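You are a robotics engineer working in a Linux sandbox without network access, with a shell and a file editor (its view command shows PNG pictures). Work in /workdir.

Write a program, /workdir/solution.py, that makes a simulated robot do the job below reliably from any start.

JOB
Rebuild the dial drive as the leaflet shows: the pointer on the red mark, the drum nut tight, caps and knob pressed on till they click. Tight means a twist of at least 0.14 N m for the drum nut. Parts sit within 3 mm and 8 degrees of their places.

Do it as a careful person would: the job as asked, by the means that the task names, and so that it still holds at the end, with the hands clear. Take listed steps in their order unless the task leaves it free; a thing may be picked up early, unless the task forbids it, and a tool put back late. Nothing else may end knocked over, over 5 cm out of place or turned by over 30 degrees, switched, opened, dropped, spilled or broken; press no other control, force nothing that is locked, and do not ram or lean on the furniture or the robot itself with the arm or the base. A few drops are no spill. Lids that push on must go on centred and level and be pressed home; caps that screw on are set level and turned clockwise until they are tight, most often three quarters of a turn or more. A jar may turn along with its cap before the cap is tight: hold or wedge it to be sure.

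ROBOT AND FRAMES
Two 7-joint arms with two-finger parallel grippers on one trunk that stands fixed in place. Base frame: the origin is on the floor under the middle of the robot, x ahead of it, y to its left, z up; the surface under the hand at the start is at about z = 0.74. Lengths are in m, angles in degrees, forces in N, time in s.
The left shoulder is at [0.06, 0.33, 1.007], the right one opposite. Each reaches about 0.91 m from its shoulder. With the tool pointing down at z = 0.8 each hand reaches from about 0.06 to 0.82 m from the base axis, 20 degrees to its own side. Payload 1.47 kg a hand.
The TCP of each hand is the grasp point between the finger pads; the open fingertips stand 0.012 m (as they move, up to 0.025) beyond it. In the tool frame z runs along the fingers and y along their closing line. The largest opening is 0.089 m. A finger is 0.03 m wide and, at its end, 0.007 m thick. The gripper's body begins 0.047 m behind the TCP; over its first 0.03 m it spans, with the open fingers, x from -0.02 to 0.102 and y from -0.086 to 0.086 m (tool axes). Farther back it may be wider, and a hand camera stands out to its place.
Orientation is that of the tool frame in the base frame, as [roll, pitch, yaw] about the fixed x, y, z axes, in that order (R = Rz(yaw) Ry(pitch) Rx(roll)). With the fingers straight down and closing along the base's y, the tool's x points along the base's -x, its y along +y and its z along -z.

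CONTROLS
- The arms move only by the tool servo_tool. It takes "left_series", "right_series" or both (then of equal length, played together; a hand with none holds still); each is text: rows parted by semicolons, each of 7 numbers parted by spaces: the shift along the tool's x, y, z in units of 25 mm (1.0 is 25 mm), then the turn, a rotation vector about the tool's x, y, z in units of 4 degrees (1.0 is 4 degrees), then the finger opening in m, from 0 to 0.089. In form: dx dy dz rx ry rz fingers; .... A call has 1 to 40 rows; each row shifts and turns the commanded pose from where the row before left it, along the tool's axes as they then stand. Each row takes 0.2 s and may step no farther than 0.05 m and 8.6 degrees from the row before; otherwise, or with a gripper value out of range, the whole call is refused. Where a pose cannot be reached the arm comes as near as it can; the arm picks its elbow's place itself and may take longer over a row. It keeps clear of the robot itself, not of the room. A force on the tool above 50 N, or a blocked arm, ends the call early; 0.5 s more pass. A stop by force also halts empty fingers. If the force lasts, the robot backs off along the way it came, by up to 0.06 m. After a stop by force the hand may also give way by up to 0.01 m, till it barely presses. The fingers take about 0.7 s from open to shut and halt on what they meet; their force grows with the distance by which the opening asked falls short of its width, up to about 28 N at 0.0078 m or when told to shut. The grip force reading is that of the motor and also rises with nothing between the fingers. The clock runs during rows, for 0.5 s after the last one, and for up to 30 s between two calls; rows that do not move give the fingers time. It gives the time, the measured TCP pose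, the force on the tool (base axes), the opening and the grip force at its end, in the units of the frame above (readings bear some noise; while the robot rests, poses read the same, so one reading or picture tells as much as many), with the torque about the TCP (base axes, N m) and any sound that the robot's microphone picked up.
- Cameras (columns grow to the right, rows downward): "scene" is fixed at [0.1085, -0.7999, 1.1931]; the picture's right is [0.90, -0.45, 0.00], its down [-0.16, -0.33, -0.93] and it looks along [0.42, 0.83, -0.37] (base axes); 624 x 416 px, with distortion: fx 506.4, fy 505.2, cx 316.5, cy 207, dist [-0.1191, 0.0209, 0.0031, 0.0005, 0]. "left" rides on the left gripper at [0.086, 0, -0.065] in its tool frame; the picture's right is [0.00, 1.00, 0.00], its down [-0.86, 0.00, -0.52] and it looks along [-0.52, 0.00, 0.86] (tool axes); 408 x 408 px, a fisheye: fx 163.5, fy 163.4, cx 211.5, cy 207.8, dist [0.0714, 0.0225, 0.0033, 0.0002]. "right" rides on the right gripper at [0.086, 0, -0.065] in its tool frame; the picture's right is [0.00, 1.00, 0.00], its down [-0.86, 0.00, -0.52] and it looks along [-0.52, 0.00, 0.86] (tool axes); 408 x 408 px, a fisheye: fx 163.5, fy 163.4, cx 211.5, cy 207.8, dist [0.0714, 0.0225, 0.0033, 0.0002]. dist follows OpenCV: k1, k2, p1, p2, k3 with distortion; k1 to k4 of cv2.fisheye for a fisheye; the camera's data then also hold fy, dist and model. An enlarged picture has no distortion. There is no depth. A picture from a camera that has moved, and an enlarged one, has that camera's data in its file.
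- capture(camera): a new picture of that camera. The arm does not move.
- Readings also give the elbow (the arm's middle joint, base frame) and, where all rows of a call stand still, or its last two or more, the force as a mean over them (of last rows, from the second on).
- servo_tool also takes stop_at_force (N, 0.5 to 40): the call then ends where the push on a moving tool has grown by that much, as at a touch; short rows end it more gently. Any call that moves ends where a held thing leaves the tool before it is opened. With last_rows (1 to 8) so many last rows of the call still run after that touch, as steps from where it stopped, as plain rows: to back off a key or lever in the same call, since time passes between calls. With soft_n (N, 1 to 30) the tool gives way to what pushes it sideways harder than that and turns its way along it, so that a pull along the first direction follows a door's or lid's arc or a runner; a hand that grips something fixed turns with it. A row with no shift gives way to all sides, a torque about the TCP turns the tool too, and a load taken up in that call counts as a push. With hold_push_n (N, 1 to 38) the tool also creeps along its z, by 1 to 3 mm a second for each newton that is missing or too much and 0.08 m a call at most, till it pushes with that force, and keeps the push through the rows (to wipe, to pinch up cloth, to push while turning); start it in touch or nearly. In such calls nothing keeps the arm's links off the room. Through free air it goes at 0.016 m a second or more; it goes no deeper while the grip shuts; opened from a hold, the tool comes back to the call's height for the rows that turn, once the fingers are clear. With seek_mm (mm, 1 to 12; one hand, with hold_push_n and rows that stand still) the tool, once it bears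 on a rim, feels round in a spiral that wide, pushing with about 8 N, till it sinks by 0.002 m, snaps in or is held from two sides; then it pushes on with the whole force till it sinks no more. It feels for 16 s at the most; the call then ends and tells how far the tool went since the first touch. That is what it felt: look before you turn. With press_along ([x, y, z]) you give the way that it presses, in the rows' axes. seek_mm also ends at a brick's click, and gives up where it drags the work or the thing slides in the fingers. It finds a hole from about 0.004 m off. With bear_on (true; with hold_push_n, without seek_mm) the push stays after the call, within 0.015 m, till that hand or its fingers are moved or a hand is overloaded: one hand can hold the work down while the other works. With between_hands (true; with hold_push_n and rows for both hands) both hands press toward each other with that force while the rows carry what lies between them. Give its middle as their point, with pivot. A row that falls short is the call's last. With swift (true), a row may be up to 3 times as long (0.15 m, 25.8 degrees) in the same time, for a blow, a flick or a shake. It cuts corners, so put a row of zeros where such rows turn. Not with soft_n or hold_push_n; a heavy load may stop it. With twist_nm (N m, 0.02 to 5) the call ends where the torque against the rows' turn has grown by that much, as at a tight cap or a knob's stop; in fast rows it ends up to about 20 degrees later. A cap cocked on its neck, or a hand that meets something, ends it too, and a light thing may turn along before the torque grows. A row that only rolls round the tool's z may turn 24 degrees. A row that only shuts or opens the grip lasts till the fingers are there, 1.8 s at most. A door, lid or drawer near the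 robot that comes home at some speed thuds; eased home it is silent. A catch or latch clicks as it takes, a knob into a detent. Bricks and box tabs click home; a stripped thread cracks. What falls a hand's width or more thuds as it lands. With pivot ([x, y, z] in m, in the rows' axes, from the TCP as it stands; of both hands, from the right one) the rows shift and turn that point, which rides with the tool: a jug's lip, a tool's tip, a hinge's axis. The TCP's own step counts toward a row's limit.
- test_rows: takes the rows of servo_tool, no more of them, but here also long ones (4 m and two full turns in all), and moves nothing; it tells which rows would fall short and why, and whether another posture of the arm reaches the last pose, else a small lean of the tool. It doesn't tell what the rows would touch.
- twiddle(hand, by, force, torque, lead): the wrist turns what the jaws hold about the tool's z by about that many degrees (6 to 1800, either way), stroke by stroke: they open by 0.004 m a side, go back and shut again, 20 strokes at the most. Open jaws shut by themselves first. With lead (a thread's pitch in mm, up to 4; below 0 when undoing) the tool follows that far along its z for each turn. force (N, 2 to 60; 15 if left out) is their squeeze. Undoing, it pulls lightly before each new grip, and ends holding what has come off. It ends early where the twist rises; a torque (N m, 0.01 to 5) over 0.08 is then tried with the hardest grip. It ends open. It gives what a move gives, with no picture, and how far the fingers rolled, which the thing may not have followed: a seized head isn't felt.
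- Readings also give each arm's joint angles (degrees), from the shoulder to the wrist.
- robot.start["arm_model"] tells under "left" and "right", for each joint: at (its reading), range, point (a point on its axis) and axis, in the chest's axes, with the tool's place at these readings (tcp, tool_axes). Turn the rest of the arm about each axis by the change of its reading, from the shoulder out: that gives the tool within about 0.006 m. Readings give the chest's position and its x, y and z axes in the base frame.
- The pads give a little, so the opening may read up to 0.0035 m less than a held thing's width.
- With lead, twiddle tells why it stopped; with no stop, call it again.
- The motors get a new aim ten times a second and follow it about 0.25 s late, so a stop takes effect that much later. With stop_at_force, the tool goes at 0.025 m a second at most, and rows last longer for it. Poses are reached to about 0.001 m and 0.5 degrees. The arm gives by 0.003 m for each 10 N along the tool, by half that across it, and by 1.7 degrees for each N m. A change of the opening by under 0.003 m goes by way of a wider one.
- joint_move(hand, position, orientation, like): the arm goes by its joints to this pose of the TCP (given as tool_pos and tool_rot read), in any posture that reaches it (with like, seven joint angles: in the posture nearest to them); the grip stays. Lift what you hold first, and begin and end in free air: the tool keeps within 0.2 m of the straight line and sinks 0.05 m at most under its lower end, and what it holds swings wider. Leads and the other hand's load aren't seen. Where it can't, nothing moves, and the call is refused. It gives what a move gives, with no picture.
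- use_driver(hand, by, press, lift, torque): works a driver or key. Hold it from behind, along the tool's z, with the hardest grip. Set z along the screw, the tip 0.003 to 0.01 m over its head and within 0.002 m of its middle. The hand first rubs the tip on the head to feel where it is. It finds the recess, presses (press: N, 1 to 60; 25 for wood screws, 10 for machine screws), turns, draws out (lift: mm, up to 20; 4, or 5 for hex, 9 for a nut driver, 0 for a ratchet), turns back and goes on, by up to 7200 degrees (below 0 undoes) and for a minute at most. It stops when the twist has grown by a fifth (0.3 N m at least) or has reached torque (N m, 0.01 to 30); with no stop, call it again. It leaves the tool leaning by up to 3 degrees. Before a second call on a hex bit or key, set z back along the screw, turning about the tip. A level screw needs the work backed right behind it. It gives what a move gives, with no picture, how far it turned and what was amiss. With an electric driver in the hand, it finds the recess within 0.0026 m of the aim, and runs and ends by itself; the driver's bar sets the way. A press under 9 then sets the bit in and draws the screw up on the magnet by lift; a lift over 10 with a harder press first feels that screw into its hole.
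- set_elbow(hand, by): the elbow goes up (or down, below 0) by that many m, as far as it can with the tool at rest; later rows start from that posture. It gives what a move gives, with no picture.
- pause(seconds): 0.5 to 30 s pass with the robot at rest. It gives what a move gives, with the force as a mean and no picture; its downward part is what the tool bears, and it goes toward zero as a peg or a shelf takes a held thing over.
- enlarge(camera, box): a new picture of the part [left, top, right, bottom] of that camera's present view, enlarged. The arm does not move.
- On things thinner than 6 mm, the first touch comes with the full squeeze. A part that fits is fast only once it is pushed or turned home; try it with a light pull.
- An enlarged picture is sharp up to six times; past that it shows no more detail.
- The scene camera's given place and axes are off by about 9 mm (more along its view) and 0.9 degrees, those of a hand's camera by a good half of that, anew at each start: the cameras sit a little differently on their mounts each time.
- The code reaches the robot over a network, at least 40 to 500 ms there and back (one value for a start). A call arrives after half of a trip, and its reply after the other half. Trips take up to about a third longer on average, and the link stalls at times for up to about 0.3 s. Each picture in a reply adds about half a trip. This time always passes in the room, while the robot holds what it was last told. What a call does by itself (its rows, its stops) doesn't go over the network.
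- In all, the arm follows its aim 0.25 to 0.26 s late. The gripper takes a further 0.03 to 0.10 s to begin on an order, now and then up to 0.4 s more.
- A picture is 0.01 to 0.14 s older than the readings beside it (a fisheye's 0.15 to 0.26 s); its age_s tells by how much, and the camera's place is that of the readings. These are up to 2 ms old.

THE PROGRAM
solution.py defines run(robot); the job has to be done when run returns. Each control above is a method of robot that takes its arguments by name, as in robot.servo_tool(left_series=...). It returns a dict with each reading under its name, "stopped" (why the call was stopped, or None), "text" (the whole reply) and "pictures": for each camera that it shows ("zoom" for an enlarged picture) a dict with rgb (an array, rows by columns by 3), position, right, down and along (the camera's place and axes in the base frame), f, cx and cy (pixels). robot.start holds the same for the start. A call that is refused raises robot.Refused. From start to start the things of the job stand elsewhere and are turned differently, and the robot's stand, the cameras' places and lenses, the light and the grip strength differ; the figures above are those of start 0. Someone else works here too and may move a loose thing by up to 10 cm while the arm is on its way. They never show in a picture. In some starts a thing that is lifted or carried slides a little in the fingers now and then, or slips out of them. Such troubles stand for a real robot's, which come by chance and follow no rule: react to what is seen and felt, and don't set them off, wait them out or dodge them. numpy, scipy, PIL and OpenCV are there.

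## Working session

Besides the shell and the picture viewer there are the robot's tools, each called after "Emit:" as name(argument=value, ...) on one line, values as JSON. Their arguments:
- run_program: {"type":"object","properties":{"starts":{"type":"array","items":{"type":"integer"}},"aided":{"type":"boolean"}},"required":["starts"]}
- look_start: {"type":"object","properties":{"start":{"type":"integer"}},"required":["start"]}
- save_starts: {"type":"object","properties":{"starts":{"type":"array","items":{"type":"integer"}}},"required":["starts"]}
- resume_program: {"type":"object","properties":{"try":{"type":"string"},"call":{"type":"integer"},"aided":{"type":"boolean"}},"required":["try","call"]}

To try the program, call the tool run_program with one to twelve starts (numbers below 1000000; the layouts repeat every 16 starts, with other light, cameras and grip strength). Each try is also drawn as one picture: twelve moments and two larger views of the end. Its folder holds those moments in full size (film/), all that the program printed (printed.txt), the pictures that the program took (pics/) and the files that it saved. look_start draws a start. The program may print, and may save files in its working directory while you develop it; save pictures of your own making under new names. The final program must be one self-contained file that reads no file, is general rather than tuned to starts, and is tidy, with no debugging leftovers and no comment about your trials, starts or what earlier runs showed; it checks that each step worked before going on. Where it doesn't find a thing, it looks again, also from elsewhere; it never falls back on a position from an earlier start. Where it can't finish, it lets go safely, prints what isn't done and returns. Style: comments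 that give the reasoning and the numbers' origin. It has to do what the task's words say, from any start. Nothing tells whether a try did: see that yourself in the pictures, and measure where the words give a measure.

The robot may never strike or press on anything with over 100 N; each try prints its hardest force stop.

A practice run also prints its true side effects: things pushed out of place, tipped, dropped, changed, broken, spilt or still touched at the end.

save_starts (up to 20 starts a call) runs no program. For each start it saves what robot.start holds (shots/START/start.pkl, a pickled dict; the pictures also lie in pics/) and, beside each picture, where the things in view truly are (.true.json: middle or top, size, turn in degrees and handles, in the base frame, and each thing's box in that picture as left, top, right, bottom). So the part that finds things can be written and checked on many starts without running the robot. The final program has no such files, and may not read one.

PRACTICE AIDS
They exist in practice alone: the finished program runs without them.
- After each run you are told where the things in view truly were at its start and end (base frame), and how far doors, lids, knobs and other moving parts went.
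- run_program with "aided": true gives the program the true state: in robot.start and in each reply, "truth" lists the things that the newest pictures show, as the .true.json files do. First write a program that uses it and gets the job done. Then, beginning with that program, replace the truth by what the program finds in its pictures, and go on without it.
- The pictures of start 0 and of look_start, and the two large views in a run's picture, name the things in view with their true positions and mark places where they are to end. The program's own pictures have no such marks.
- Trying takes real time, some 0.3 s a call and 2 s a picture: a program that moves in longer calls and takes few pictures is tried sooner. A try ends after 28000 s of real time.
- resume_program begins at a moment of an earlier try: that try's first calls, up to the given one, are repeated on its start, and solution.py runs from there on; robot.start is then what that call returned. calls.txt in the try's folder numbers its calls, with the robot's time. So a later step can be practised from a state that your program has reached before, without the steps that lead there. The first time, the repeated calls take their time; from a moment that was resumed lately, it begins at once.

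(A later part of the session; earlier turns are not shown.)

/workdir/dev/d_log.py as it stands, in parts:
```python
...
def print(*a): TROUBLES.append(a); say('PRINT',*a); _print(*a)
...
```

Emit:
run_program(starts=[118,119,120,121,122,123], aided=false)

```text
start 118: the program ran to its end; ended at 928 s after 525 calls; force stops 0; side effects: none; picture: runs/036_start118/film.png
truly, at the start (base frame, m): dial drive chassis middle [0.52, -0.009, 0.781], turned -92.0 degrees; nylon pulley middle [0.414, -0.031, 0.755], turned -104.0 degrees; nylon pulley middle [0.319, -0.077, 0.755], turned -136.0 degrees; nylon pulley middle [0.617, 0.255, 0.755], turned -141.0 degrees; cord drum middle [0.384, -0.226, 0.761], turned -101.0 degrees; zinc flywheel middle [0.56, -0.191, 0.758], turned 175.0 degrees; orange pointer middle [0.323, 0.005, 0.759], turned -164.0 degrees; red axle cap middle [0.354, 0.197, 0.757], turned 162.0 degrees; red axle cap middle [0.641, 0.103, 0.757], turned 118.0 degrees; red axle cap middle [0.503, 0.229, 0.757], turned 108.0 degrees; drum nut middle [0.388, -0.134, 0.757], turned 94.0 degrees; black drive knob middle [0.617, -0.022, 0.761], turned -105.0 degrees; green job board middle [0.484, -0.008, 0.745], turned -92.0 degrees; blue t-shirt middle [0.522, 0.438, 0.788]; dial drive leaflet middle [0.816, -0.006, 0.873], turned -99.0 degrees; wash basket middle [0.5, 0.43, 0.765], turned -180.0 degrees
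truly, at the end (base frame, m): dial drive chassis middle [0.52, -0.009, 0.781], turned -92.0 degrees; nylon pulley middle [0.511, -0.017, 0.781], turned -107.0 degrees; nylon pulley middle [0.559, -0.122, 0.781], turned 172.0 degrees; nylon pulley middle [0.567, 0.101, 0.781], turned -143.0 degrees; cord drum middle [0.504, 0.053, 0.787], turned -84.0 degrees; zinc flywheel middle [0.492, -0.08, 0.782], turned -157.0 degrees; orange pointer middle [0.555, 0.046, 0.782], turned -92.0 degrees; red axle cap middle [0.511, -0.017, 0.792], turned 146.0 degrees; red axle cap middle [0.559, -0.123, 0.792], turned 93.0 degrees; red axle cap middle [0.567, 0.101, 0.792], turned 99.0 degrees; drum nut middle [0.503, 0.053, 0.803], turned 80.0 degrees; black drive knob middle [0.492, -0.08, 0.799], turned -106.0 degrees; green job board middle [0.484, -0.008, 0.745], turned -92.0 degrees; blue t-shirt middle [0.522, 0.438, 0.788]; wash basket middle [0.5, 0.43, 0.765], turned -180.0 degrees; folded blue t-shirt middle [0.484, -0.464, 0.769], turned -89.0 degrees

start 119: the program ran to its end; ended at 839 s after 458 calls; force stops 0; side effects: none; picture: runs/036_start119/film.png
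truly, at the start (base frame, m): dial drive chassis middle [0.533, -0.158, 0.781], turned -91.0 degrees; nylon pulley middle [0.496, 0.024, 0.755], turned 142.0 degrees; nylon pulley middle [0.531, 0.108, 0.755], turned 143.0 degrees; nylon pulley middle [0.624, -0.165, 0.755], turned 180.0 degrees; cord drum middle [0.529, -0.348, 0.761], turned -165.0 degrees; zinc flywheel middle [0.376, -0.268, 0.758], turned -176.0 degrees; orange pointer middle [0.424, -0.358, 0.759], turned 161.0 degrees; red axle cap middle [0.447, -0.102, 0.757], turned 13.0 degrees; red axle cap middle [0.373, -0.038, 0.757], turned -55.0 degrees; red axle cap middle [0.58, 0.055, 0.757], turned 177.0 degrees; drum nut middle [0.297, -0.232, 0.746], turned 118.0 degrees; black drive knob middle [0.623, -0.297, 0.761], turned 78.0 degrees; green job board middle [0.497, -0.157, 0.745], turned -91.0 degrees; blue t-shirt middle [0.522, 0.288, 0.788]; wash basket middle [0.5, 0.28, 0.765], turned -180.0 degrees; dial drive leaflet middle [0.842, -0.164, 0.873], turned -86.0 degrees
truly, at the end (base frame, m): dial drive chassis middle [0.532, -0.158, 0.781], turned -91.0 degrees; nylon pulley middle [0.523, -0.166, 0.781], turned 124.0 degrees; nylon pulley middle [0.577, -0.047, 0.781], turned 99.0 degrees; nylon pulley middle [0.573, -0.271, 0.781], turned 148.0 degrees; cord drum middle [0.514, -0.096, 0.787], turned -129.0 degrees; zinc flywheel middle [0.506, -0.229, 0.782], turned -175.0 degrees; orange pointer middle [0.566, -0.103, 0.782], turned -91.0 degrees; red axle cap middle [0.573, -0.271, 0.792], turned -22.0 degrees; red axle cap middle [0.523, -0.166, 0.792], turned -78.0 degrees; red axle cap middle [0.577, -0.047, 0.792], turned 174.0 degrees; drum nut middle [0.514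, -0.096, 0.803], turned 78.0 degrees; black drive knob middle [0.506, -0.23, 0.799], turned 78.0 degrees; blue t-shirt middle [0.522, 0.288, 0.788]; green job board middle [0.497, -0.157, 0.745], turned -91.0 degrees; wash basket middle [0.5, 0.28, 0.765], turned -180.0 degrees

start 120: the program ran to its end; ended at 1344 s after 568 calls; force stops 0; side effects: none; picture: runs/036_start120/film.png
truly, at the start (base frame, m): dial drive chassis middle [0.571, -0.015, 0.781], turned -90.0 degrees; nylon pulley middle [0.507, 0.257, 0.755], turned 120.0 degrees; nylon pulley middle [0.599, 0.229, 0.755], turned -8.0 degrees; nylon pulley middle [0.396, -0.049, 0.755], turned -92.0 degrees; cord drum middle [0.684, -0.16, 0.761], turned -164.0 degrees; zinc flywheel middle [0.35, -0.161, 0.753], turned 67.0 degrees; orange pointer middle [0.454, 0.018, 0.759], turned -2.0 degrees; red axle cap middle [0.646, 0.228, 0.757], turned 125.0 degrees; red axle cap middle [0.493, -0.237, 0.757], turned 51.0 degrees; red axle cap middle [0.666, 0.018, 0.757], turned -97.0 degrees; drum nut middle [0.566, -0.186, 0.757], turned 157.0 degrees; black drive knob middle [0.474, -0.164, 0.761], turned 136.0 degrees; green job board middle [0.535, -0.015, 0.745], turned -90.0 degrees; folded blue t-shirt middle [0.534, -0.464, 0.769], turned -89.0 degrees; folded blue t-shirt middle [0.551, -0.459, 0.749], turned -91.0 degrees
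truly, at the end (base frame, m): dial drive chassis middle [0.57, -0.015, 0.781], turned -90.0 degrees; nylon pulley middle [0.613, 0.097, 0.781], turned 104.0 degrees; nylon pulley middle [0.561, -0.023, 0.781], turned -26.0 degrees; nylon pulley middle [0.613, -0.127, 0.781], turned -140.0 degrees; cord drum middle [0.551, 0.047, 0.787], turned -141.0 degrees; zinc flywheel middle [0.545, -0.087, 0.782], turned 24.0 degrees; orange pointer middle [0.604, 0.042, 0.782], turned -90.0 degrees; red axle cap middle [0.613, 0.097, 0.792], turned 109.0 degrees; red axle cap middle [0.613, -0.127, 0.792], turned 57.0 degrees; red axle cap middle [0.561, -0.023, 0.792], turned -92.0 degrees; drum nut middle [0.551, 0.047, 0.803], turned 143.0 degrees; black drive knob middle [0.545, -0.087, 0.799], turned 122.0 degrees; green job board middle [0.535, -0.015, 0.745], turned -90.0 degrees; blue t-shirt middle [0.572, 0.438, 0.788]; wash basket middle [0.55, 0.43, 0.765], turned -180.0 degrees; folded blue t-shirt middle [0.534, -0.464, 0.769], turned -89.0 degrees
pulley: the pulley is not where it was; looking again

start 121: the program ran to its end; ended at 942 s after 476 calls; force stops 0; side effects: none; picture: runs/036_start121/film.png
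truly, at the start (base frame, m): dial drive chassis middle [0.558, -0.176, 0.781], turned -62.0 degrees; nylon pulley middle [0.326, -0.038, 0.752], turned 162.0 degrees; nylon pulley middle [0.55, 0.107, 0.755], turned 97.0 degrees; nylon pulley middle [0.568, 0.053, 0.755], turned 77.0 degrees; cord drum middle [0.593, -0.384, 0.761], turned -165.0 degrees; zinc flywheel middle [0.322, -0.383, 0.755], turned 90.0 degrees; orange pointer middle [0.409, -0.006, 0.759], turned -154.0 degrees; red axle cap middle [0.337, -0.105, 0.757], turned 85.0 degrees; red axle cap middle [0.473, 0.073, 0.757], turned 83.0 degrees; red axle cap middle [0.575, 0.008, 0.757], turned -159.0 degrees; drum nut middle [0.352, -0.325, 0.757], turned 0.0 degrees; black drive knob middle [0.293, -0.212, 0.75], turned 27.0 degrees; green job board middle [0.495, -0.161, 0.745], turned -90.0 degrees; blue t-shirt middle [0.522, 0.288, 0.788]; wash basket middle [0.5, 0.28, 0.765], turned -180.0 degrees; folded blue t-shirt middle [0.484, -0.614, 0.769], turned -89.0 degrees
truly, at the end (base frame, m): dial drive chassis middle [0.558, -0.176, 0.781], turned -61.0 degrees; nylon pulley middle [0.65, -0.254, 0.781], turned 76.0 degrees; nylon pulley middle [0.542, -0.057, 0.781], turned 73.0 degrees; nylon pulley middle [0.554, -0.187, 0.781], turned 51.0 degrees; cord drum middle [0.512, -0.131, 0.787], turned -129.0 degrees; zinc flywheel middle [0.571, -0.252, 0.782], turned 44.0 degrees; orange pointer middle [0.56, -0.11, 0.782], turned -62.0 degrees; red axle cap middle [0.649, -0.254, 0.792], turned 55.0 degrees; red axle cap middle [0.542, -0.057, 0.792], turned 61.0 degrees; red axle cap middle [0.554, -0.188, 0.792], turned -174.0 degrees; drum nut middle [0.512, -0.131, 0.803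], turned -11.0 degrees; black drive knob middle [0.571, -0.252, 0.799], turned 0.0 degrees; blue t-shirt middle [0.522, 0.288, 0.788]; green job board middle [0.495, -0.161, 0.745], turned -90.0 degrees; wash basket middle [0.5, 0.28, 0.765], turned -180.0 degrees; dial drive leaflet middle [0.809, -0.166, 0.873], turned -93.0 degrees

start 122: the program ran to its end; ended at 1291 s after 626 calls; force stops 0; side effects: none; picture: runs/036_start122/film.png
truly, at the start (base frame, m): dial drive chassis middle [0.621, -0.065, 0.781], turned -90.0 degrees; nylon pulley middle [0.759, 0.001, 0.751], turned 91.0 degrees; nylon pulley middle [0.707, 0.112, 0.755], turned -165.0 degrees; nylon pulley middle [0.72, 0.154, 0.755], turned 24.0 degrees; cord drum middle [0.46, -0.29, 0.761], turned 176.0 degrees; zinc flywheel middle [0.445, -0.21, 0.758], turned 117.0 degrees; orange pointer middle [0.435, -0.071, 0.759], turned 58.0 degrees; red axle cap middle [0.412, 0.057, 0.746], turned -55.0 degrees; red axle cap middle [0.399, 0.115, 0.746], turned 23.0 degrees; red axle cap middle [0.434, 0.202, 0.757], turned -44.0 degrees; drum nut middle [0.73, -0.246, 0.757], turned -40.0 degrees; black drive knob middle [0.399, -0.019, 0.75], turned -106.0 degrees; blue t-shirt middle [0.622, 0.388, 0.788]; wash basket middle [0.6, 0.38, 0.765], turned -180.0 degrees; green job board middle [0.585, -0.065, 0.745], turned -90.0 degrees
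truly, at the end (base frame, m): dial drive chassis middle [0.621, -0.065, 0.781], turned -90.0 degrees; nylon pulley middle [0.664, -0.177, 0.781], turned 174.0 degrees; nylon pulley middle [0.611, -0.073, 0.781], turned 173.0 degrees; nylon pulley middle [0.663, 0.047, 0.781], turned 44.0 degrees; cord drum middle [0.601, -0.003, 0.787], turned -163.0 degrees; zinc flywheel middle [0.596, -0.137, 0.782], turned 116.0 degrees; orange pointer middle [0.654, -0.009, 0.782], turned -90.0 degrees; red axle cap middle [0.664, -0.177, 0.792], turned -82.0 degrees; red axle cap middle [0.612, -0.073, 0.792], turned 2.0 degrees; red axle cap middle [0.663, 0.047, 0.792], turned -80.0 degrees; drum nut middle [0.602, -0.003, 0.803], turned -37.0 degrees; black drive knob middle [0.596, -0.137, 0.799], turned -136.0 degrees; green job board middle [0.585, -0.065, 0.745], turned -90.0 degrees; blue t-shirt middle [0.622, 0.388, 0.788]; wash basket middle [0.6, 0.38, 0.765], turned -180.0 degrees; folded blue t-shirt middle [0.584, -0.514, 0.769], turned -89.0 degrees
pulley: the left arm was halted (stopped in row 34 (left hand): the held thing left the tool; the commanded pose is now the measured one); looking again
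pulley: the pulley is not where it was; looking again

start 123: the program ran to its end; ended at 1241 s after 615 calls; force stops 0; side effects: none; picture: runs/036_start123/film.png
truly, at the start (base frame, m): dial drive chassis middle [0.671, 0.035, 0.781], turned -90.0 degrees; nylon pulley middle [0.601, 0.248, 0.755], turned -101.0 degrees; nylon pulley middle [0.78, 0.203, 0.755], turned -163.0 degrees; nylon pulley middle [0.525, 0.269, 0.755], turned 110.0 degrees; cord drum middle [0.72, -0.171, 0.761], turned -54.0 degrees; zinc flywheel middle [0.473, -0.169, 0.758], turned -85.0 degrees; orange pointer middle [0.61, -0.168, 0.759], turned 112.0 degrees; red axle cap middle [0.707, 0.198, 0.757], turned 0.0 degrees; red axle cap middle [0.499, 0.056, 0.757], turned -164.0 degrees; red axle cap middle [0.751, 0.239, 0.757], turned 172.0 degrees; drum nut middle [0.504, 0.184, 0.757], turned 70.0 degrees; black drive knob middle [0.544, -0.07, 0.761], turned -172.0 degrees; green job board middle [0.635, 0.035, 0.745], turned -90.0 degrees
truly, at the end (base frame, m): dial drive chassis middle [0.67, 0.036, 0.781], turned -90.0 degrees; nylon pulley middle [0.661, 0.028, 0.781], turned -124.0 degrees; nylon pulley middle [0.713, -0.076, 0.781], turned 19.0 degrees; nylon pulley middle [0.713, 0.148, 0.781], turned 138.0 degrees; cord drum middle [0.651, 0.098, 0.787], turned -18.0 degrees; zinc flywheel middle [0.646, -0.036, 0.782], turned -75.0 degrees; orange pointer middle [0.704, 0.092, 0.782], turned -90.0 degrees; red axle cap middle [0.661, 0.028, 0.792], turned -50.0 degrees; red axle cap middle [0.714, -0.076, 0.792], turned -164.0 degrees; red axle cap middle [0.713, 0.148, 0.792], turned 179.0 degrees; drum nut middle [0.651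, 0.098, 0.803], turned 51.0 degrees; black drive knob middle [0.645, -0.036, 0.799], turned -165.0 degrees; green job board middle [0.635, 0.035, 0.745], turned -90.0 degrees; folded blue t-shirt middle [0.634, -0.414, 0.769], turned -89.0 degrees; folded blue t-shirt middle [0.651, -0.409, 0.749], turned -91.0 degrees
```

```bash
cd /workdir && ls runs/036_start118 runs/036_start118/film | head -40; for s in 118 119 120 121 122 123; do echo "== $s"; cat runs/036_start$s/printed.txt; done; sed -n 1,12p runs/036_start118/calls.txt | cut -c1-220; ls dev
```

```text
runs/036_start118:
calls.txt
film
film.png
pics
printed.txt
solution.py

runs/036_start118/film:
00_0s.png
01_24s.png
02_66s.png
03_91s.png
04_114s.png
05_203s.png
06_255s.png
07_359s.png
08_444s.png
09_549s.png
10_854s.png
11_928s.png
== 118
== 119
== 120
pulley: the pulley is not where it was; looking again
== 121
== 122
pulley: the left arm was halted (stopped in row 34 (left hand): the held thing left the tool; the commanded pose is now the measured one); looking again
pulley: the pulley is not where it was; looking again
== 123
1 1.9 s joint_move
2 3.1 s joint_move
3 4.3 s pause
4 4.4 s enlarge
5 5.7 s pause
6 5.8 s enlarge
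7 11.8 s servo_tool
8 13.9 s servo_tool
9 15.1 s pause
10 15.2 s enlarge
11 18.0 s servo_tool
12 19.2 s pause
M.pkl
ba.pkl
ba2.pkl
boards.pkl
build.sh
cal.pkl
chk.py
ctx.sh
d_b.py
d_common.py
d_data.py
d_drop.py
d_log.py
d_phys.py
d_raw.py
d_reach.py
d_side.py
d_survey.py
d_torque.py
e40.py
e41.py
e42.py
e43.py
e44.py
ed.py
geo.py
insp.pkl
lib.py
lib0.py
mont.py
o0.txt
o1.txt
off.py
posts.pkl
sol_020.py
sol_026.py
sol_036.py
span.sh
src
src_026
src_035
t1.py
t10.py
t11.py
t12.py
t13.py
t14.py
t15.py
t16.py
t17.py
t18.py
t19.py
t2.py
t20.py
t21.py
t22.py
t23.py
t24.py
t25.py
t26.py
t27.py
t28.py
t29.py
t2lib.py
t3.py
t30.py
t31.py
t32.py
t33.py
t34.py
t35.py
t36.py
t37.py
t38.py
t39.py
t4.py
t41.py
t42.py
t43.py
t44.py
t45.py
t46.py
t47.py
t48.py
t49.py
t5.py
t50.py
t51.py
t52.py
t53.py
t54.py
t55.py
t56.py
t57.py
t58.py
t59.py
t6.py
t60.py
t61.py
t7.py
t8.py
t9.py
```

View /workdir/runs/036_start122/film.png

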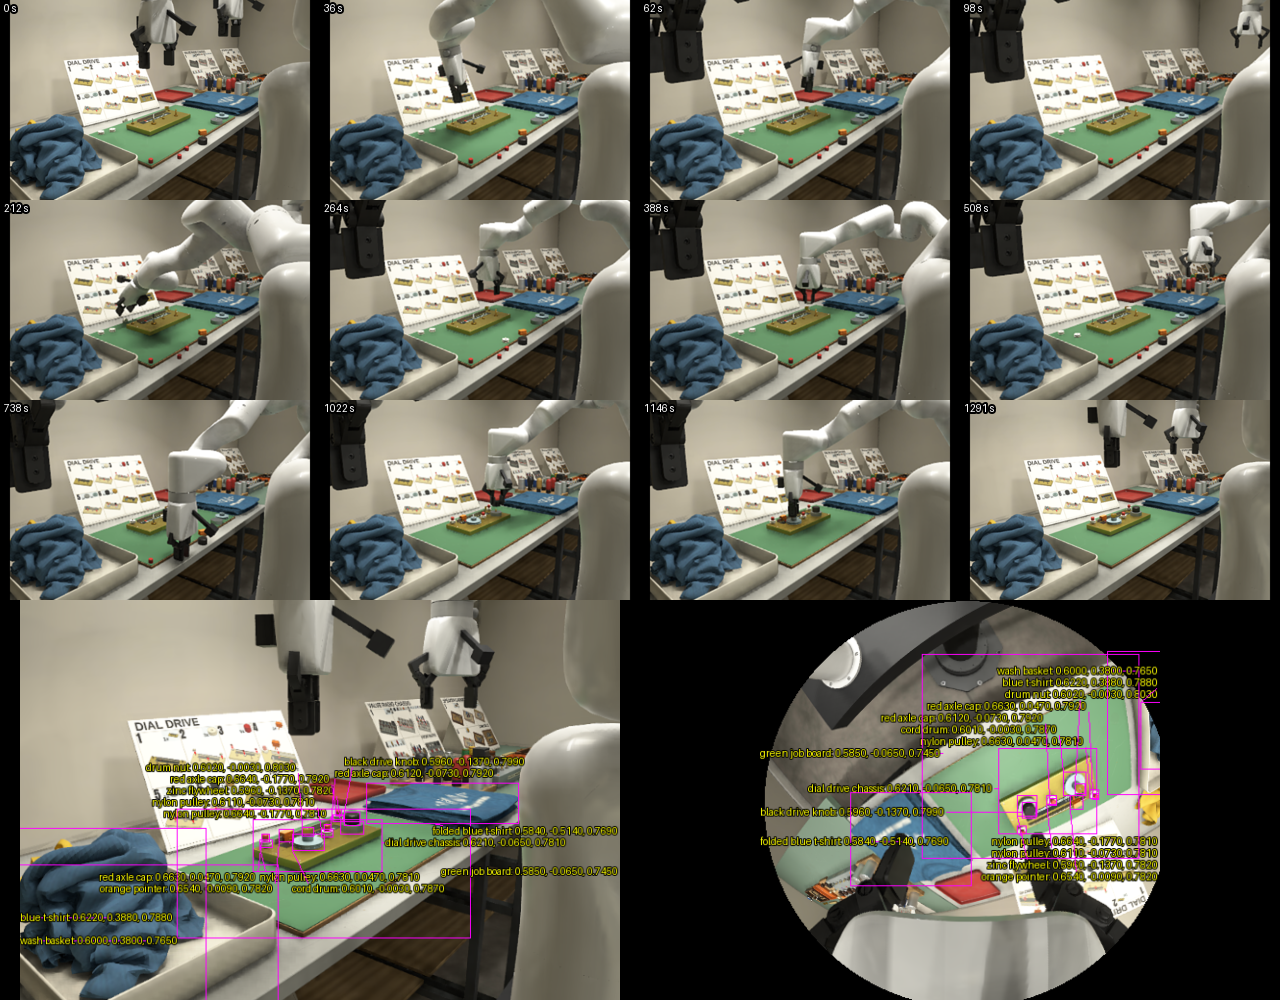

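```bash
cd /workdir && cat > dev/endchk.py <<'EOF'
"""usage: endchk.py < text ; lines 'S: chassis x y yaw | name x y z [yaw] ...' taken from the run_program reply"""
import re, sys, numpy as np
SEATS = {"nylon pulley": ([(-112,43),(8,-9),(112,43)], .781), "red axle cap": ([(-112,43),(8,-9),(112,43)], .792),
         "cord drum": ([(-62,-19)], .787), "drum nut": ([(-62,-19)], .803), "zinc flywheel": ([(72,-25)], .782),
         "black drive knob": ([(72,-25)], .799), "orange pointer": ([(-56,33.5)], .782)}
for line in sys.stdin:
    if not line.strip(): continue
    tag = line.split(":")[0]
    items = re.findall(r"([a-z][a-z\- ]+?) middle \[([^\]]+)\](?:, turned (-?[\d.]+))?", line)
    items = [(n.strip(), np.array(eval(p)), float(t or 0)) for n, p, t in items]
    c = next(i for i in items if i[0].endswith("chassis"))
    a = np.radians(c[2]); R = np.array([[np.cos(a), -np.sin(a)], [np.sin(a), np.cos(a)]])
    worst, n, dz = 0, 0, 0
    for name, p, t in items:
        if name in SEATS:
            loc = (p - c[1])[:2] @ R * 1000
            d = min(np.linalg.norm(loc - s) for s in SEATS[name][0]); n += 1
            worst = max(worst, d); dz = max(dz, abs(p[2] - SEATS[name][1]) * 1000)
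            if name == "orange pointer": ptr = (loc.round(1), t - c[2])
    print(tag, "parts", n, "worst xy %.1f mm, worst z %.1f mm" % (worst, dz), "pointer", ptr)
EOF
python3 dev/endchk.py <<'EOF'
118: dial drive chassis middle [0.52, -0.009, 0.781], turned -92.0 degrees; nylon pulley middle [0.511, -0.017, 0.781], turned -107.0 degrees; nylon pulley middle [0.559, -0.122, 0.781], turned 172.0 degrees; nylon pulley middle [0.567, 0.101, 0.781], turned -143.0 degrees; cord drum middle [0.504, 0.053, 0.787], turned -84.0 degrees; zinc flywheel middle [0.492, -0.08, 0.782], turned -157.0 degrees; orange pointer middle [0.555, 0.046, 0.782], turned -92.0 degrees; red axle cap middle [0.511, -0.017, 0.792], turned 146.0 degrees; red axle cap middle [0.559, -0.123, 0.792], turned 93.0 degrees; red axle cap middle [0.567, 0.101, 0.792], turned 99.0 degrees; drum nut middle [0.503, 0.053, 0.803], turned 80.0 degrees; black drive knob middle [0.492, -0.08, 0.799], turned -106.0 degrees
119: dial drive chassis middle [0.532, -0.158, 0.781], turned -91.0 degrees; nylon pulley middle [0.523, -0.166, 0.781], turned 124.0 degrees; nylon pulley middle [0.577, -0.047, 0.781], turned 99.0 degrees; nylon pulley middle [0.573, -0.271, 0.781], turned 148.0 degrees; cord drum middle [0.514, -0.096, 0.787], turned -129.0 degrees; zinc flywheel middle [0.506, -0.229, 0.782], turned -175.0 degrees; orange pointer middle [0.566, -0.103, 0.782], turned -91.0 degrees; red axle cap middle [0.573, -0.271, 0.792], turned -22.0 degrees; red axle cap middle [0.523, -0.166, 0.792], turned -78.0 degrees; red axle cap middle [0.577, -0.047, 0.792], turned 174.0 degrees; drum nut middle [0.514, -0.096, 0.803], turned 78.0 degrees; black drive knob middle [0.506, -0.23, 0.799], turned 78.0 degrees
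120: dial drive chassis middle [0.57, -0.015, 0.781], turned -90.0 degrees; nylon pulley middle [0.613, 0.097, 0.781], turned 104.0 degrees; nylon pulley middle [0.561, -0.023, 0.781], turned -26.0 degrees; nylon pulley middle [0.613, -0.127, 0.781], turned -140.0 degrees; cord drum middle [0.551, 0.047, 0.787], turned -141.0 degrees; zinc flywheel middle [0.545, -0.087, 0.782], turned 24.0 degrees; orange pointer middle [0.604, 0.042, 0.782], turned -90.0 degrees; red axle cap middle [0.613, 0.097, 0.792], turned 109.0 degrees; red axle cap middle [0.613, -0.127, 0.792], turned 57.0 degrees; red axle cap middle [0.561, -0.023, 0.792], turned -92.0 degrees; drum nut middle [0.551, 0.047, 0.803], turned 143.0 degrees; black drive knob middle [0.545, -0.087, 0.799], turned 122.0 degrees
121: dial drive chassis middle [0.558, -0.176, 0.781], turned -61.0 degrees; nylon pulley middle [0.65, -0.254, 0.781], turned 76.0 degrees; nylon pulley middle [0.542, -0.057, 0.781], turned 73.0 degrees; nylon pulley middle [0.554, -0.187, 0.781], turned 51.0 degrees; cord drum middle [0.512, -0.131, 0.787], turned -129.0 degrees; zinc flywheel middle [0.571, -0.252, 0.782], turned 44.0 degrees; orange pointer middle [0.56, -0.11, 0.782], turned -62.0 degrees; red axle cap middle [0.649, -0.254, 0.792], turned 55.0 degrees; red axle cap middle [0.542, -0.057, 0.792], turned 61.0 degrees; red axle cap middle [0.554, -0.188, 0.792], turned -174.0 degrees; drum nut middle [0.512, -0.131, 0.803], turned -11.0 degrees; black drive knob middle [0.571, -0.252, 0.799], turned 0.0 degrees
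122: dial drive chassis middle [0.621, -0.065, 0.781], turned -90.0 degrees; nylon pulley middle [0.664, -0.177, 0.781], turned 174.0 degrees; nylon pulley middle [0.611, -0.073, 0.781], turned 173.0 degrees; nylon pulley middle [0.663, 0.047, 0.781], turned 44.0 degrees; cord drum middle [0.601, -0.003, 0.787], turned -163.0 degrees; zinc flywheel middle [0.596, -0.137, 0.782], turned 116.0 degrees; orange pointer middle [0.654, -0.009, 0.782], turned -90.0 degrees; red axle cap middle [0.664, -0.177, 0.792], turned -82.0 degrees; red axle cap middle [0.612, -0.073, 0.792], turned 2.0 degrees; red axle cap middle [0.663, 0.047, 0.792], turned -80.0 degrees; drum nut middle [0.602, -0.003, 0.803], turned -37.0 degrees; black drive knob middle [0.596, -0.137, 0.799], turned -136.0 degrees
123: dial drive chassis middle [0.67, 0.036, 0.781], turned -90.0 degrees; nylon pulley middle [0.661, 0.028, 0.781], turned -124.0 degrees; nylon pulley middle [0.713, -0.076, 0.781], turned 19.0 degrees; nylon pulley middle [0.713, 0.148, 0.781], turned 138.0 degrees; cord drum middle [0.651, 0.098, 0.787], turned -18.0 degrees; zinc flywheel middle [0.646, -0.036, 0.782], turned -75.0 degrees; orange pointer middle [0.704, 0.092, 0.782], turned -90.0 degrees; red axle cap middle [0.661, 0.028, 0.792], turned -50.0 degrees; red axle cap middle [0.714, -0.076, 0.792], turned -164.0 degrees; red axle cap middle [0.713, 0.148, 0.792], turned 179.0 degrees; drum nut middle [0.651, 0.098, 0.803], turned 51.0 degrees; black drive knob middle [0.645, -0.036, 0.799], turned -165.0 degrees
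EOF
for s in 118 119 120 121 122 123; do echo "== $s"; grep -E "twiddle" runs/036_start$s/calls.txt | tr '\n' ';'; echo; done
```

```text
118 parts 11 worst xy 1.0 mm, worst z 0.0 mm pointer (array([-56.2,  33.1]), 0.0)
119 parts 11 worst xy 0.6 mm, worst z 0.0 mm pointer (array([-55.6,  33. ]), 0.0)
120 parts 11 worst xy 1.1 mm, worst z 0.0 mm pointer (array([-57.,  34.]), 0.0)
121 parts 11 worst xy 1.3 mm, worst z 0.0 mm pointer (array([-56.8,  33.7]), -1.0)
122 parts 11 worst xy 1.0 mm, worst z 0.0 mm pointer (array([-56.,  33.]), 0.0)
123 parts 11 worst xy 1.0 mm, worst z 0.0 mm pointer (array([-56.,  34.]), 0.0)
== 118
476 776.1 s twiddle;489 853.9 s twiddle;501 886.2 s twiddle;
== 119
413 702.1 s twiddle;426 780.9 s twiddle;440 810.5 s twiddle;
== 120
506 1103.8 s twiddle;519 1196.8 s twiddle;531 1268.0 s twiddle;544 1304.1 s twiddle;
== 121
430 809.8 s twiddle;444 888.3 s twiddle;458 915.2 s twiddle;
== 122
578 1146.0 s twiddle;593 1226.1 s twiddle;609 1264.5 s twiddle;
== 123
567 1081.0 s twiddle;586 1177.8 s twiddle;598 1215.8 s twiddle;
```

Emit:
run_program(starts=[124,125,126,127,128,129], aided=false)

```text
start 124: the program ran to its end; ended at 1174 s after 557 calls; force stops 0; side effects: none; picture: runs/037_start124/film.png
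truly, at the start (base frame, m): dial drive chassis middle [0.68, -0.018, 0.781], turned 76.0 degrees; nylon pulley middle [0.47, 0.218, 0.755], turned -15.0 degrees; nylon pulley middle [0.609, 0.193, 0.755], turned -136.0 degrees; nylon pulley middle [0.448, 0.161, 0.755], turned 125.0 degrees; cord drum middle [0.643, -0.219, 0.761], turned 75.0 degrees; zinc flywheel middle [0.399, -0.052, 0.753], turned -134.0 degrees; orange pointer middle [0.475, -0.097, 0.759], turned 61.0 degrees; red axle cap middle [0.528, -0.145, 0.757], turned -56.0 degrees; red axle cap middle [0.529, 0.019, 0.757], turned -41.0 degrees; red axle cap middle [0.547, -0.024, 0.757], turned -68.0 degrees; drum nut middle [0.432, 0.082, 0.757], turned -20.0 degrees; black drive knob middle [0.544, -0.228, 0.761], turned 72.0 degrees; green job board middle [0.585, -0.015, 0.745], turned -90.0 degrees; blue t-shirt middle [0.622, 0.438, 0.788]; wash basket middle [0.6, 0.43, 0.765], turned -180.0 degrees
truly, at the end (base frame, m): dial drive chassis middle [0.68, -0.019, 0.781], turned 75.0 degrees; nylon pulley middle [0.666, 0.101, 0.781], turned -9.0 degrees; nylon pulley middle [0.691, -0.014, 0.781], turned -173.0 degrees; nylon pulley middle [0.61, -0.116, 0.781], turned 60.0 degrees; cord drum middle [0.683, -0.084, 0.787], turned 92.0 degrees; zinc flywheel middle [0.722, 0.045, 0.782], turned -95.0 degrees; orange pointer middle [0.634, -0.064, 0.782], turned 75.0 degrees; red axle cap middle [0.61, -0.116, 0.792], turned -49.0 degrees; red axle cap middle [0.667, 0.1, 0.792], turned -42.0 degrees; red axle cap middle [0.691, -0.013, 0.792], turned -54.0 degrees; drum nut middle [0.683, -0.084, 0.803], turned -65.0 degrees; black drive knob middle [0.722, 0.045, 0.799], turned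 120.0 degrees; green job board middle [0.585, -0.015, 0.745], turned -90.0 degrees; blue t-shirt middle [0.622, 0.438, 0.788]; folded blue t-shirt middle [0.584, -0.464, 0.769], turned -89.0 degrees; wash basket middle [0.6, 0.43, 0.765], turned -180.0 degrees
flywheel: the left arm was halted (stopped in row 15 (left hand): the held thing left the tool; the commanded pose is now the measured one); looking again

start 125: the program ran to its end; ended at 1104 s after 574 calls; force stops 0; side effects: none; picture: runs/037_start125/film.png
truly, at the start (base frame, m): dial drive chassis middle [0.571, -0.065, 0.781], turned -90.0 degrees; nylon pulley middle [0.411, 0.047, 0.755], turned -177.0 degrees; nylon pulley middle [0.453, 0.17, 0.755], turned 105.0 degrees; nylon pulley middle [0.63, 0.119, 0.755], turned 59.0 degrees; cord drum middle [0.682, -0.225, 0.761], turned -107.0 degrees; zinc flywheel middle [0.675, 0.01, 0.758], turned 105.0 degrees; orange pointer middle [0.344, -0.244, 0.757], turned 90.0 degrees; red axle cap middle [0.397, -0.156, 0.757], turned 153.0 degrees; red axle cap middle [0.672, 0.078, 0.757], turned -169.0 degrees; red axle cap middle [0.579, 0.11, 0.757], turned 124.0 degrees; drum nut middle [0.545, -0.231, 0.757], turned -87.0 degrees; black drive knob middle [0.671, -0.137, 0.761], turned 156.0 degrees; green job board middle [0.535, -0.065, 0.745], turned -90.0 degrees; blue t-shirt middle [0.572, 0.388, 0.788]
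truly, at the end (base frame, m): dial drive chassis middle [0.571, -0.065, 0.781], turned -90.0 degrees; nylon pulley middle [0.614, -0.177, 0.781], turned 140.0 degrees; nylon pulley middle [0.613, 0.047, 0.781], turned 139.0 degrees; nylon pulley middle [0.562, -0.073, 0.781], turned 37.0 degrees; cord drum middle [0.551, -0.003, 0.787], turned -86.0 degrees; zinc flywheel middle [0.546, -0.137, 0.782], turned 80.0 degrees; orange pointer middle [0.604, -0.008, 0.782], turned -90.0 degrees; red axle cap middle [0.614, -0.177, 0.792], turned 141.0 degrees; red axle cap middle [0.562, -0.073, 0.792], turned 175.0 degrees; red axle cap middle [0.613, 0.047, 0.792], turned 121.0 degrees; drum nut middle [0.551, -0.003, 0.803], turned -58.0 degrees; black drive knob middle [0.546, -0.137, 0.799], turned 145.0 degrees; blue t-shirt middle [0.572, 0.388, 0.788]; green job board middle [0.535, -0.065, 0.745], turned -90.0 degrees; wash basket middle [0.55, 0.38, 0.765], turned -180.0 degrees; folded blue t-shirt middle [0.534, -0.514, 0.769], turned -89.0 degrees

start 126: the program ran to its end; ended at 1177 s after 553 calls; force stops 0; side effects: none; picture: runs/037_start126/film.png
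truly, at the start (base frame, m): dial drive chassis middle [0.657, -0.046, 0.781], turned 88.0 degrees; nylon pulley middle [0.516, 0.138, 0.755], turned -176.0 degrees; nylon pulley middle [0.481, 0.027, 0.755], turned 63.0 degrees; nylon pulley middle [0.751, 0.194, 0.755], turned -164.0 degrees; cord drum middle [0.79, 0.102, 0.761], turned -5.0 degrees; zinc flywheel middle [0.62, -0.215, 0.758], turned -90.0 degrees; orange pointer middle [0.445, -0.173, 0.748], turned -79.0 degrees; red axle cap middle [0.53, -0.244, 0.757], turned 41.0 degrees; drum nut middle [0.776, -0.124, 0.757], turned 168.0 degrees; black drive knob middle [0.497, -0.165, 0.761], turned -178.0 degrees; green job board middle [0.635, -0.015, 0.745], turned -90.0 degrees; folded blue t-shirt middle [0.634, -0.464, 0.769], turned -89.0 degrees; folded blue t-shirt middle [0.651, -0.459, 0.749], turned -91.0 degrees; blue t-shirt middle [0.672, 0.438, 0.788]
truly, at the end (base frame, m): dial drive chassis middle [0.656, -0.046, 0.781], turned 88.0 degrees; nylon pulley middle [0.665, -0.039, 0.781], turned 171.0 degrees; nylon pulley middle [0.609, -0.156, 0.781], turned 19.0 degrees; nylon pulley middle [0.617, 0.068, 0.781], turned -131.0 degrees; cord drum middle [0.673, -0.109, 0.787], turned -23.0 degrees; zinc flywheel middle [0.684, 0.025, 0.782], turned -5.0 degrees; orange pointer middle [0.621, -0.101, 0.782], turned 88.0 degrees; red axle cap middle [0.618, 0.067, 0.792], turned 74.0 degrees; red axle cap middle [0.666, -0.039, 0.792], turned -123.0 degrees; red axle cap middle [0.609, -0.156, 0.792], turned 50.0 degrees; drum nut middle [0.673, -0.109, 0.803], turned -143.0 degrees; black drive knob middle [0.684, 0.025, 0.799], turned -166.0 degrees; green job board middle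 [0.635, -0.015, 0.745], turned -90.0 degrees; blue t-shirt middle [0.672, 0.438, 0.788]; folded blue t-shirt middle [0.634, -0.464, 0.769], turned -89.0 degrees; wash basket middle [0.65, 0.43, 0.765], turned -180.0 degrees

start 127: the program ran to its end; ended at 1551 s after 705 calls; force stops 0; side effects: none; picture: runs/037_start127/film.png
truly, at the start (base frame, m): dial drive chassis middle [0.485, 0.023, 0.781], turned -89.0 degrees; nylon pulley middle [0.373, 0.026, 0.755], turned 116.0 degrees; nylon pulley middle [0.679, 0.03, 0.755], turned 166.0 degrees; nylon pulley middle [0.695, -0.049, 0.755], turned -44.0 degrees; cord drum middle [0.694, -0.213, 0.761], turned 48.0 degrees; zinc flywheel middle [0.348, -0.049, 0.753], turned -65.0 degrees; orange pointer middle [0.415, 0.219, 0.759], turned 54.0 degrees; red axle cap middle [0.622, 0.178, 0.757], turned -49.0 degrees; red axle cap middle [0.591, 0.234, 0.757], turned 77.0 degrees; red axle cap middle [0.462, 0.215, 0.757], turned 98.0 degrees; drum nut middle [0.397, 0.273, 0.75], turned -12.0 degrees; black drive knob middle [0.467, -0.156, 0.761], turned -19.0 degrees; green job board middle [0.535, -0.015, 0.745], turned -90.0 degrees
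truly, at the end (base frame, m): dial drive chassis middle [0.484, 0.023, 0.781], turned -88.0 degrees; nylon pulley middle [0.476, 0.015, 0.781], turned 110.0 degrees; nylon pulley middle [0.524, 0.136, 0.781], turned -157.0 degrees; nylon pulley middle [0.53, -0.087, 0.781], turned -72.0 degrees; cord drum middle [0.463, 0.085, 0.787], turned 54.0 degrees; zinc flywheel middle [0.461, -0.049, 0.782], turned -48.0 degrees; orange pointer middle [0.516, 0.082, 0.782], turned -88.0 degrees; red axle cap middle [0.53, -0.087, 0.792], turned -61.0 degrees; red axle cap middle [0.524, 0.137, 0.792], turned 67.0 degrees; red axle cap middle [0.475, 0.015, 0.792], turned 68.0 degrees; drum nut middle [0.463, 0.085, 0.803], turned -92.0 degrees; black drive knob middle [0.461, -0.049, 0.799], turned -8.0 degrees; green job board middle [0.535, -0.015, 0.745], turned -90.0 degrees; blue t-shirt middle [0.571, 0.438, 0.788]; wash basket middle [0.548, 0.43, 0.765], turned 180.0 degrees; folded blue t-shirt middle [0.534, -0.464, 0.769], turned -89.0 degrees
nut: a finger met something beside the nut; looking again
nut: a finger met something beside the nut; looking again
nut: a finger met something beside the nut; looking again

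start 128: the program ran to its end; ended at 1197 s after 611 calls; force stops 0; side effects: none; picture: runs/037_start128/film.png
truly, at the start (base frame, m): dial drive chassis middle [0.68, -0.084, 0.781], turned -95.0 degrees; nylon pulley middle [0.622, 0.16, 0.755], turned -165.0 degrees; nylon pulley middle [0.592, 0.114, 0.755], turned 78.0 degrees; nylon pulley middle [0.442, 0.177, 0.744], turned 123.0 degrees; cord drum middle [0.431, -0.326, 0.761], turned 92.0 degrees; zinc flywheel middle [0.557, -0.259, 0.758], turned -84.0 degrees; orange pointer middle [0.498, 0.084, 0.759], turned 96.0 degrees; red axle cap middle [0.452, -0.074, 0.757], turned 106.0 degrees; red axle cap middle [0.459, -0.152, 0.757], turned 121.0 degrees; red axle cap middle [0.605, -0.356, 0.757], turned 109.0 degrees; drum nut middle [0.426, 0.018, 0.757], turned 176.0 degrees; black drive knob middle [0.545, -0.162, 0.761], turned -26.0 degrees; green job board middle [0.585, -0.115, 0.745], turned -90.0 degrees; blue t-shirt middle [0.622, 0.338, 0.788]; wash basket middle [0.6, 0.33, 0.765], turned -180.0 degrees
truly, at the end (base frame, m): dial drive chassis middle [0.68, -0.084, 0.781], turned -95.0 degrees; nylon pulley middle [0.67, -0.091, 0.781], turned -103.0 degrees; nylon pulley middle [0.713, -0.199, 0.781], turned 22.0 degrees; nylon pulley middle [0.732, 0.024, 0.781], turned 45.0 degrees; cord drum middle [0.666, -0.02, 0.787], turned 117.0 degrees; zinc flywheel middle [0.649, -0.153, 0.782], turned -83.0 degrees; orange pointer middle [0.718, -0.031, 0.782], turned -95.0 degrees; red axle cap middle [0.67, -0.091, 0.792], turned 97.0 degrees; red axle cap middle [0.713, -0.199, 0.792], turned 118.0 degrees; red axle cap middle [0.732, 0.024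, 0.792], turned 155.0 degrees; drum nut middle [0.666, -0.02, 0.803], turned 138.0 degrees; black drive knob middle [0.649, -0.153, 0.799], turned -27.0 degrees; green job board middle [0.585, -0.115, 0.745], turned -90.0 degrees; blue t-shirt middle [0.623, 0.342, 0.788]; wash basket middle [0.601, 0.335, 0.765], turned 179.0 degrees
cap: the cap slipped out of the fingers; looking again

start 129: the program ran to its end; ended at 1079 s after 542 calls; force stops 0; side effects: none; picture: runs/037_start129/film.png
truly, at the start (base frame, m): dial drive chassis middle [0.555, -0.007, 0.781], turned 103.0 degrees; nylon pulley middle [0.355, 0.158, 0.744], turned -61.0 degrees; nylon pulley middle [0.422, 0.139, 0.755], turned -34.0 degrees; nylon pulley middle [0.34, -0.025, 0.744], turned -77.0 degrees; cord drum middle [0.578, -0.208, 0.761], turned -109.0 degrees; zinc flywheel middle [0.702, -0.099, 0.757], turned 76.0 degrees; orange pointer middle [0.387, -0.181, 0.759], turned -138.0 degrees; red axle cap middle [0.402, -0.037, 0.757], turned 123.0 degrees; red axle cap middle [0.407, 0.216, 0.757], turned -3.0 degrees; red axle cap middle [0.354, -0.127, 0.746], turned -58.0 degrees; drum nut middle [0.44, -0.17, 0.757], turned 103.0 degrees; black drive knob middle [0.347, 0.074, 0.75], turned 65.0 degrees; green job board middle [0.535, -0.015, 0.745], turned -90.0 degrees; folded blue t-shirt middle [0.534, -0.464, 0.769], turned -89.0 degrees; folded blue t-shirt middle [0.551, -0.459, 0.749], turned -91.0 degrees; blue t-shirt middle [0.572, 0.438, 0.788]
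truly, at the end (base frame, m): dial drive chassis middle [0.555, -0.007, 0.781], turned 103.0 degrees; nylon pulley middle [0.488, 0.093, 0.781], turned -70.0 degrees; nylon pulley middle [0.562, 0.003, 0.781], turned -54.0 degrees; nylon pulley middle [0.537, -0.125, 0.781], turned -117.0 degrees; cord drum middle [0.587, -0.063, 0.787], turned -102.0 degrees; zinc flywheel middle [0.564, 0.069, 0.782], turned 77.0 degrees; orange pointer middle [0.534, -0.068, 0.782], turned 102.0 degrees; red axle cap middle [0.562, 0.003, 0.792], turned 115.0 degrees; red axle cap middle [0.488, 0.093, 0.792], turned -9.0 degrees; red axle cap middle [0.537, -0.125, 0.792], turned -90.0 degrees; drum nut middle [0.587, -0.063, 0.803], turned 69.0 degrees; black drive knob middle [0.563, 0.069, 0.799], turned 91.0 degrees; green job board middle [0.535, -0.015, 0.745], turned -90.0 degrees; blue t-shirt middle [0.572, 0.438, 0.788]; wash basket middle [0.55, 0.43, 0.765], turned -180.0 degrees; folded blue t-shirt middle [0.534, -0.464, 0.769], turned -89.0 degrees
nut: the nut is not where it was; looking again
```

```bash
cd /workdir && cmp solution.py dev/sol_036.py && cmp solution.py runs/037_start129/solution.py && echo "same file" ; python3 dev/endchk.py <<'EOF'
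124: dial drive chassis middle [0.68, -0.019, 0.781], turned 75.0 degrees; nylon pulley middle [0.666, 0.101, 0.781], turned -9.0 degrees; nylon pulley middle [0.691, -0.014, 0.781], turned -173.0 degrees; nylon pulley middle [0.61, -0.116, 0.781], turned 60.0 degrees; cord drum middle [0.683, -0.084, 0.787], turned 92.0 degrees; zinc flywheel middle [0.722, 0.045, 0.782], turned -95.0 degrees; orange pointer middle [0.634, -0.064, 0.782], turned 75.0 degrees; red axle cap middle [0.61, -0.116, 0.792], turned -49.0 degrees; red axle cap middle [0.667, 0.1, 0.792], turned -42.0 degrees; red axle cap middle [0.691, -0.013, 0.792], turned -54.0 degrees; drum nut middle [0.683, -0.084, 0.803], turned -65.0 degrees; black drive knob middle [0.722, 0.045, 0.799], turned 120.0 degrees
125: dial drive chassis middle [0.571, -0.065, 0.781], turned -90.0 degrees; nylon pulley middle [0.614, -0.177, 0.781], turned 140.0 degrees; nylon pulley middle [0.613, 0.047, 0.781], turned 139.0 degrees; nylon pulley middle [0.562, -0.073, 0.781], turned 37.0 degrees; cord drum middle [0.551, -0.003, 0.787], turned -86.0 degrees; zinc flywheel middle [0.546, -0.137, 0.782], turned 80.0 degrees; orange pointer middle [0.604, -0.008, 0.782], turned -90.0 degrees; red axle cap middle [0.614, -0.177, 0.792], turned 141.0 degrees; red axle cap middle [0.562, -0.073, 0.792], turned 175.0 degrees; red axle cap middle [0.613, 0.047, 0.792], turned 121.0 degrees; drum nut middle [0.551, -0.003, 0.803], turned -58.0 degrees; black drive knob middle [0.546, -0.137, 0.799], turned 145.0 degrees
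126: dial drive chassis middle [0.656, -0.046, 0.781], turned 88.0 degrees; nylon pulley middle [0.665, -0.039, 0.781], turned 171.0 degrees; nylon pulley middle [0.609, -0.156, 0.781], turned 19.0 degrees; nylon pulley middle [0.617, 0.068, 0.781], turned -131.0 degrees; cord drum middle [0.673, -0.109, 0.787], turned -23.0 degrees; zinc flywheel middle [0.684, 0.025, 0.782], turned -5.0 degrees; orange pointer middle [0.621, -0.101, 0.782], turned 88.0 degrees; red axle cap middle [0.618, 0.067, 0.792], turned 74.0 degrees; red axle cap middle [0.666, -0.039, 0.792], turned -123.0 degrees; red axle cap middle [0.609, -0.156, 0.792], turned 50.0 degrees; drum nut middle [0.673, -0.109, 0.803], turned -143.0 degrees; black drive knob middle [0.684, 0.025, 0.799], turned -166.0 degrees
127: dial drive chassis middle [0.484, 0.023, 0.781], turned -88.0 degrees; nylon pulley middle [0.476, 0.015, 0.781], turned 110.0 degrees; nylon pulley middle [0.524, 0.136, 0.781], turned -157.0 degrees; nylon pulley middle [0.53, -0.087, 0.781], turned -72.0 degrees; cord drum middle [0.463, 0.085, 0.787], turned 54.0 degrees; zinc flywheel middle [0.461, -0.049, 0.782], turned -48.0 degrees; orange pointer middle [0.516, 0.082, 0.782], turned -88.0 degrees; red axle cap middle [0.53, -0.087, 0.792], turned -61.0 degrees; red axle cap middle [0.524, 0.137, 0.792], turned 67.0 degrees; red axle cap middle [0.475, 0.015, 0.792], turned 68.0 degrees; drum nut middle [0.463, 0.085, 0.803], turned -92.0 degrees; black drive knob middle [0.461, -0.049, 0.799], turned -8.0 degrees
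128: dial drive chassis middle [0.68, -0.084, 0.781], turned -95.0 degrees; nylon pulley middle [0.67, -0.091, 0.781], turned -103.0 degrees; nylon pulley middle [0.713, -0.199, 0.781], turned 22.0 degrees; nylon pulley middle [0.732, 0.024, 0.781], turned 45.0 degrees; cord drum middle [0.666, -0.02, 0.787], turned 117.0 degrees; zinc flywheel middle [0.649, -0.153, 0.782], turned -83.0 degrees; orange pointer middle [0.718, -0.031, 0.782], turned -95.0 degrees; red axle cap middle [0.67, -0.091, 0.792], turned 97.0 degrees; red axle cap middle [0.713, -0.199, 0.792], turned 118.0 degrees; red axle cap middle [0.732, 0.024, 0.792], turned 155.0 degrees; drum nut middle [0.666, -0.02, 0.803], turned 138.0 degrees; black drive knob middle [0.649, -0.153, 0.799], turned -27.0 degrees
129: dial drive chassis middle [0.555, -0.007, 0.781], turned 103.0 degrees; nylon pulley middle [0.488, 0.093, 0.781], turned -70.0 degrees; nylon pulley middle [0.562, 0.003, 0.781], turned -54.0 degrees; nylon pulley middle [0.537, -0.125, 0.781], turned -117.0 degrees; cord drum middle [0.587, -0.063, 0.787], turned -102.0 degrees; zinc flywheel middle [0.564, 0.069, 0.782], turned 77.0 degrees; orange pointer middle [0.534, -0.068, 0.782], turned 102.0 degrees; red axle cap middle [0.562, 0.003, 0.792], turned 115.0 degrees; red axle cap middle [0.488, 0.093, 0.792], turned -9.0 degrees; red axle cap middle [0.537, -0.125, 0.792], turned -90.0 degrees; drum nut middle [0.587, -0.063, 0.803], turned 69.0 degrees; black drive knob middle [0.563, 0.069, 0.799], turned 91.0 degrees
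EOF
for s in 124 125 126 127 128 129; do echo "== $s"; cat runs/037_start$s/printed.txt; grep -E "twiddle" runs/037_start$s/calls.txt | tr '\n' ';'; echo; done; ls runs/037_start127/film; ls runs/037_start127/pics | tail -70 | grep png | tr '\n' ' '
```

```text
same file
124 parts 11 worst xy 1.6 mm, worst z 0.0 mm pointer (array([-55.4,  32.8]), 0.0)
125 parts 11 worst xy 1.1 mm, worst z 0.0 mm pointer (array([-57.,  33.]), 0.0)
126 parts 11 worst xy 1.1 mm, worst z 0.0 mm pointer (array([-56.2,  33.1]), 0.0)
127 parts 11 worst xy 1.9 mm, worst z 0.0 mm pointer (array([-57.8,  34. ]), 0.0)
128 parts 11 worst xy 0.8 mm, worst z 0.0 mm pointer (array([-56.1,  33.2]), 0.0)
129 parts 11 worst xy 1.5 mm, worst z 0.0 mm pointer (array([-54.7,  34.2]), -1.0)
== 124
flywheel: the left arm was halted (stopped in row 15 (left hand): the held thing left the tool; the commanded pose is now the measured one); looking again
513 1033.0 s twiddle;526 1113.2 s twiddle;538 1141.3 s twiddle;
== 125
523 946.4 s twiddle;536 1034.5 s twiddle;556 1081.1 s twiddle;
== 126
505 1023.8 s twiddle;522 1111.4 s twiddle;535 1146.7 s twiddle;
== 127
nut: a finger met something beside the nut; looking again
nut: a finger met something beside the nut; looking again
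nut: a finger met something beside the nut; looking again
666 1395.5 s twiddle;673 1478.3 s twiddle;687 1522.0 s twiddle;
== 128
cap: the cap slipped out of the fingers; looking again
541 1013.1 s twiddle;562 1105.6 s twiddle;577 1139.5 s twiddle;593 1166.3 s twiddle;
== 129
nut: the nut is not where it was; looking again
503 948.2 s twiddle;517 1028.4 s twiddle;525 1051.3 s twiddle;
00_0s.png
01_40s.png
02_75s.png
03_114s.png
04_221s.png
05_366s.png
06_454s.png
07_625s.png
08_863s.png
09_1082s.png
10_1271s.png
11_1551s.png
611_zoom.png 615_zoom.png 624_zoom.png 627_zoom.png 628_zoom.png 631_zoom.png 634_zoom.png 637_zoom.png 640_zoom.png 643_zoom.png 646_zoom.png 649_zoom.png 652_zoom.png 657_zoom.png 660_zoom.png 663_zoom.png 666_zoom.png 669_zoom.png 672_zoom.png 677_zoom.png 680_zoom.png 684_zoom.png 695_zoom.png 696_zoom.png 709_zoom.png 710_zoom.png 723_zoom.png 724_zoom.png 731_zoom.png 732_zoom.png 745_zoom.png 746_zoom.png 751_zoom.png 754_zoom.png 755_zoom.png 
```

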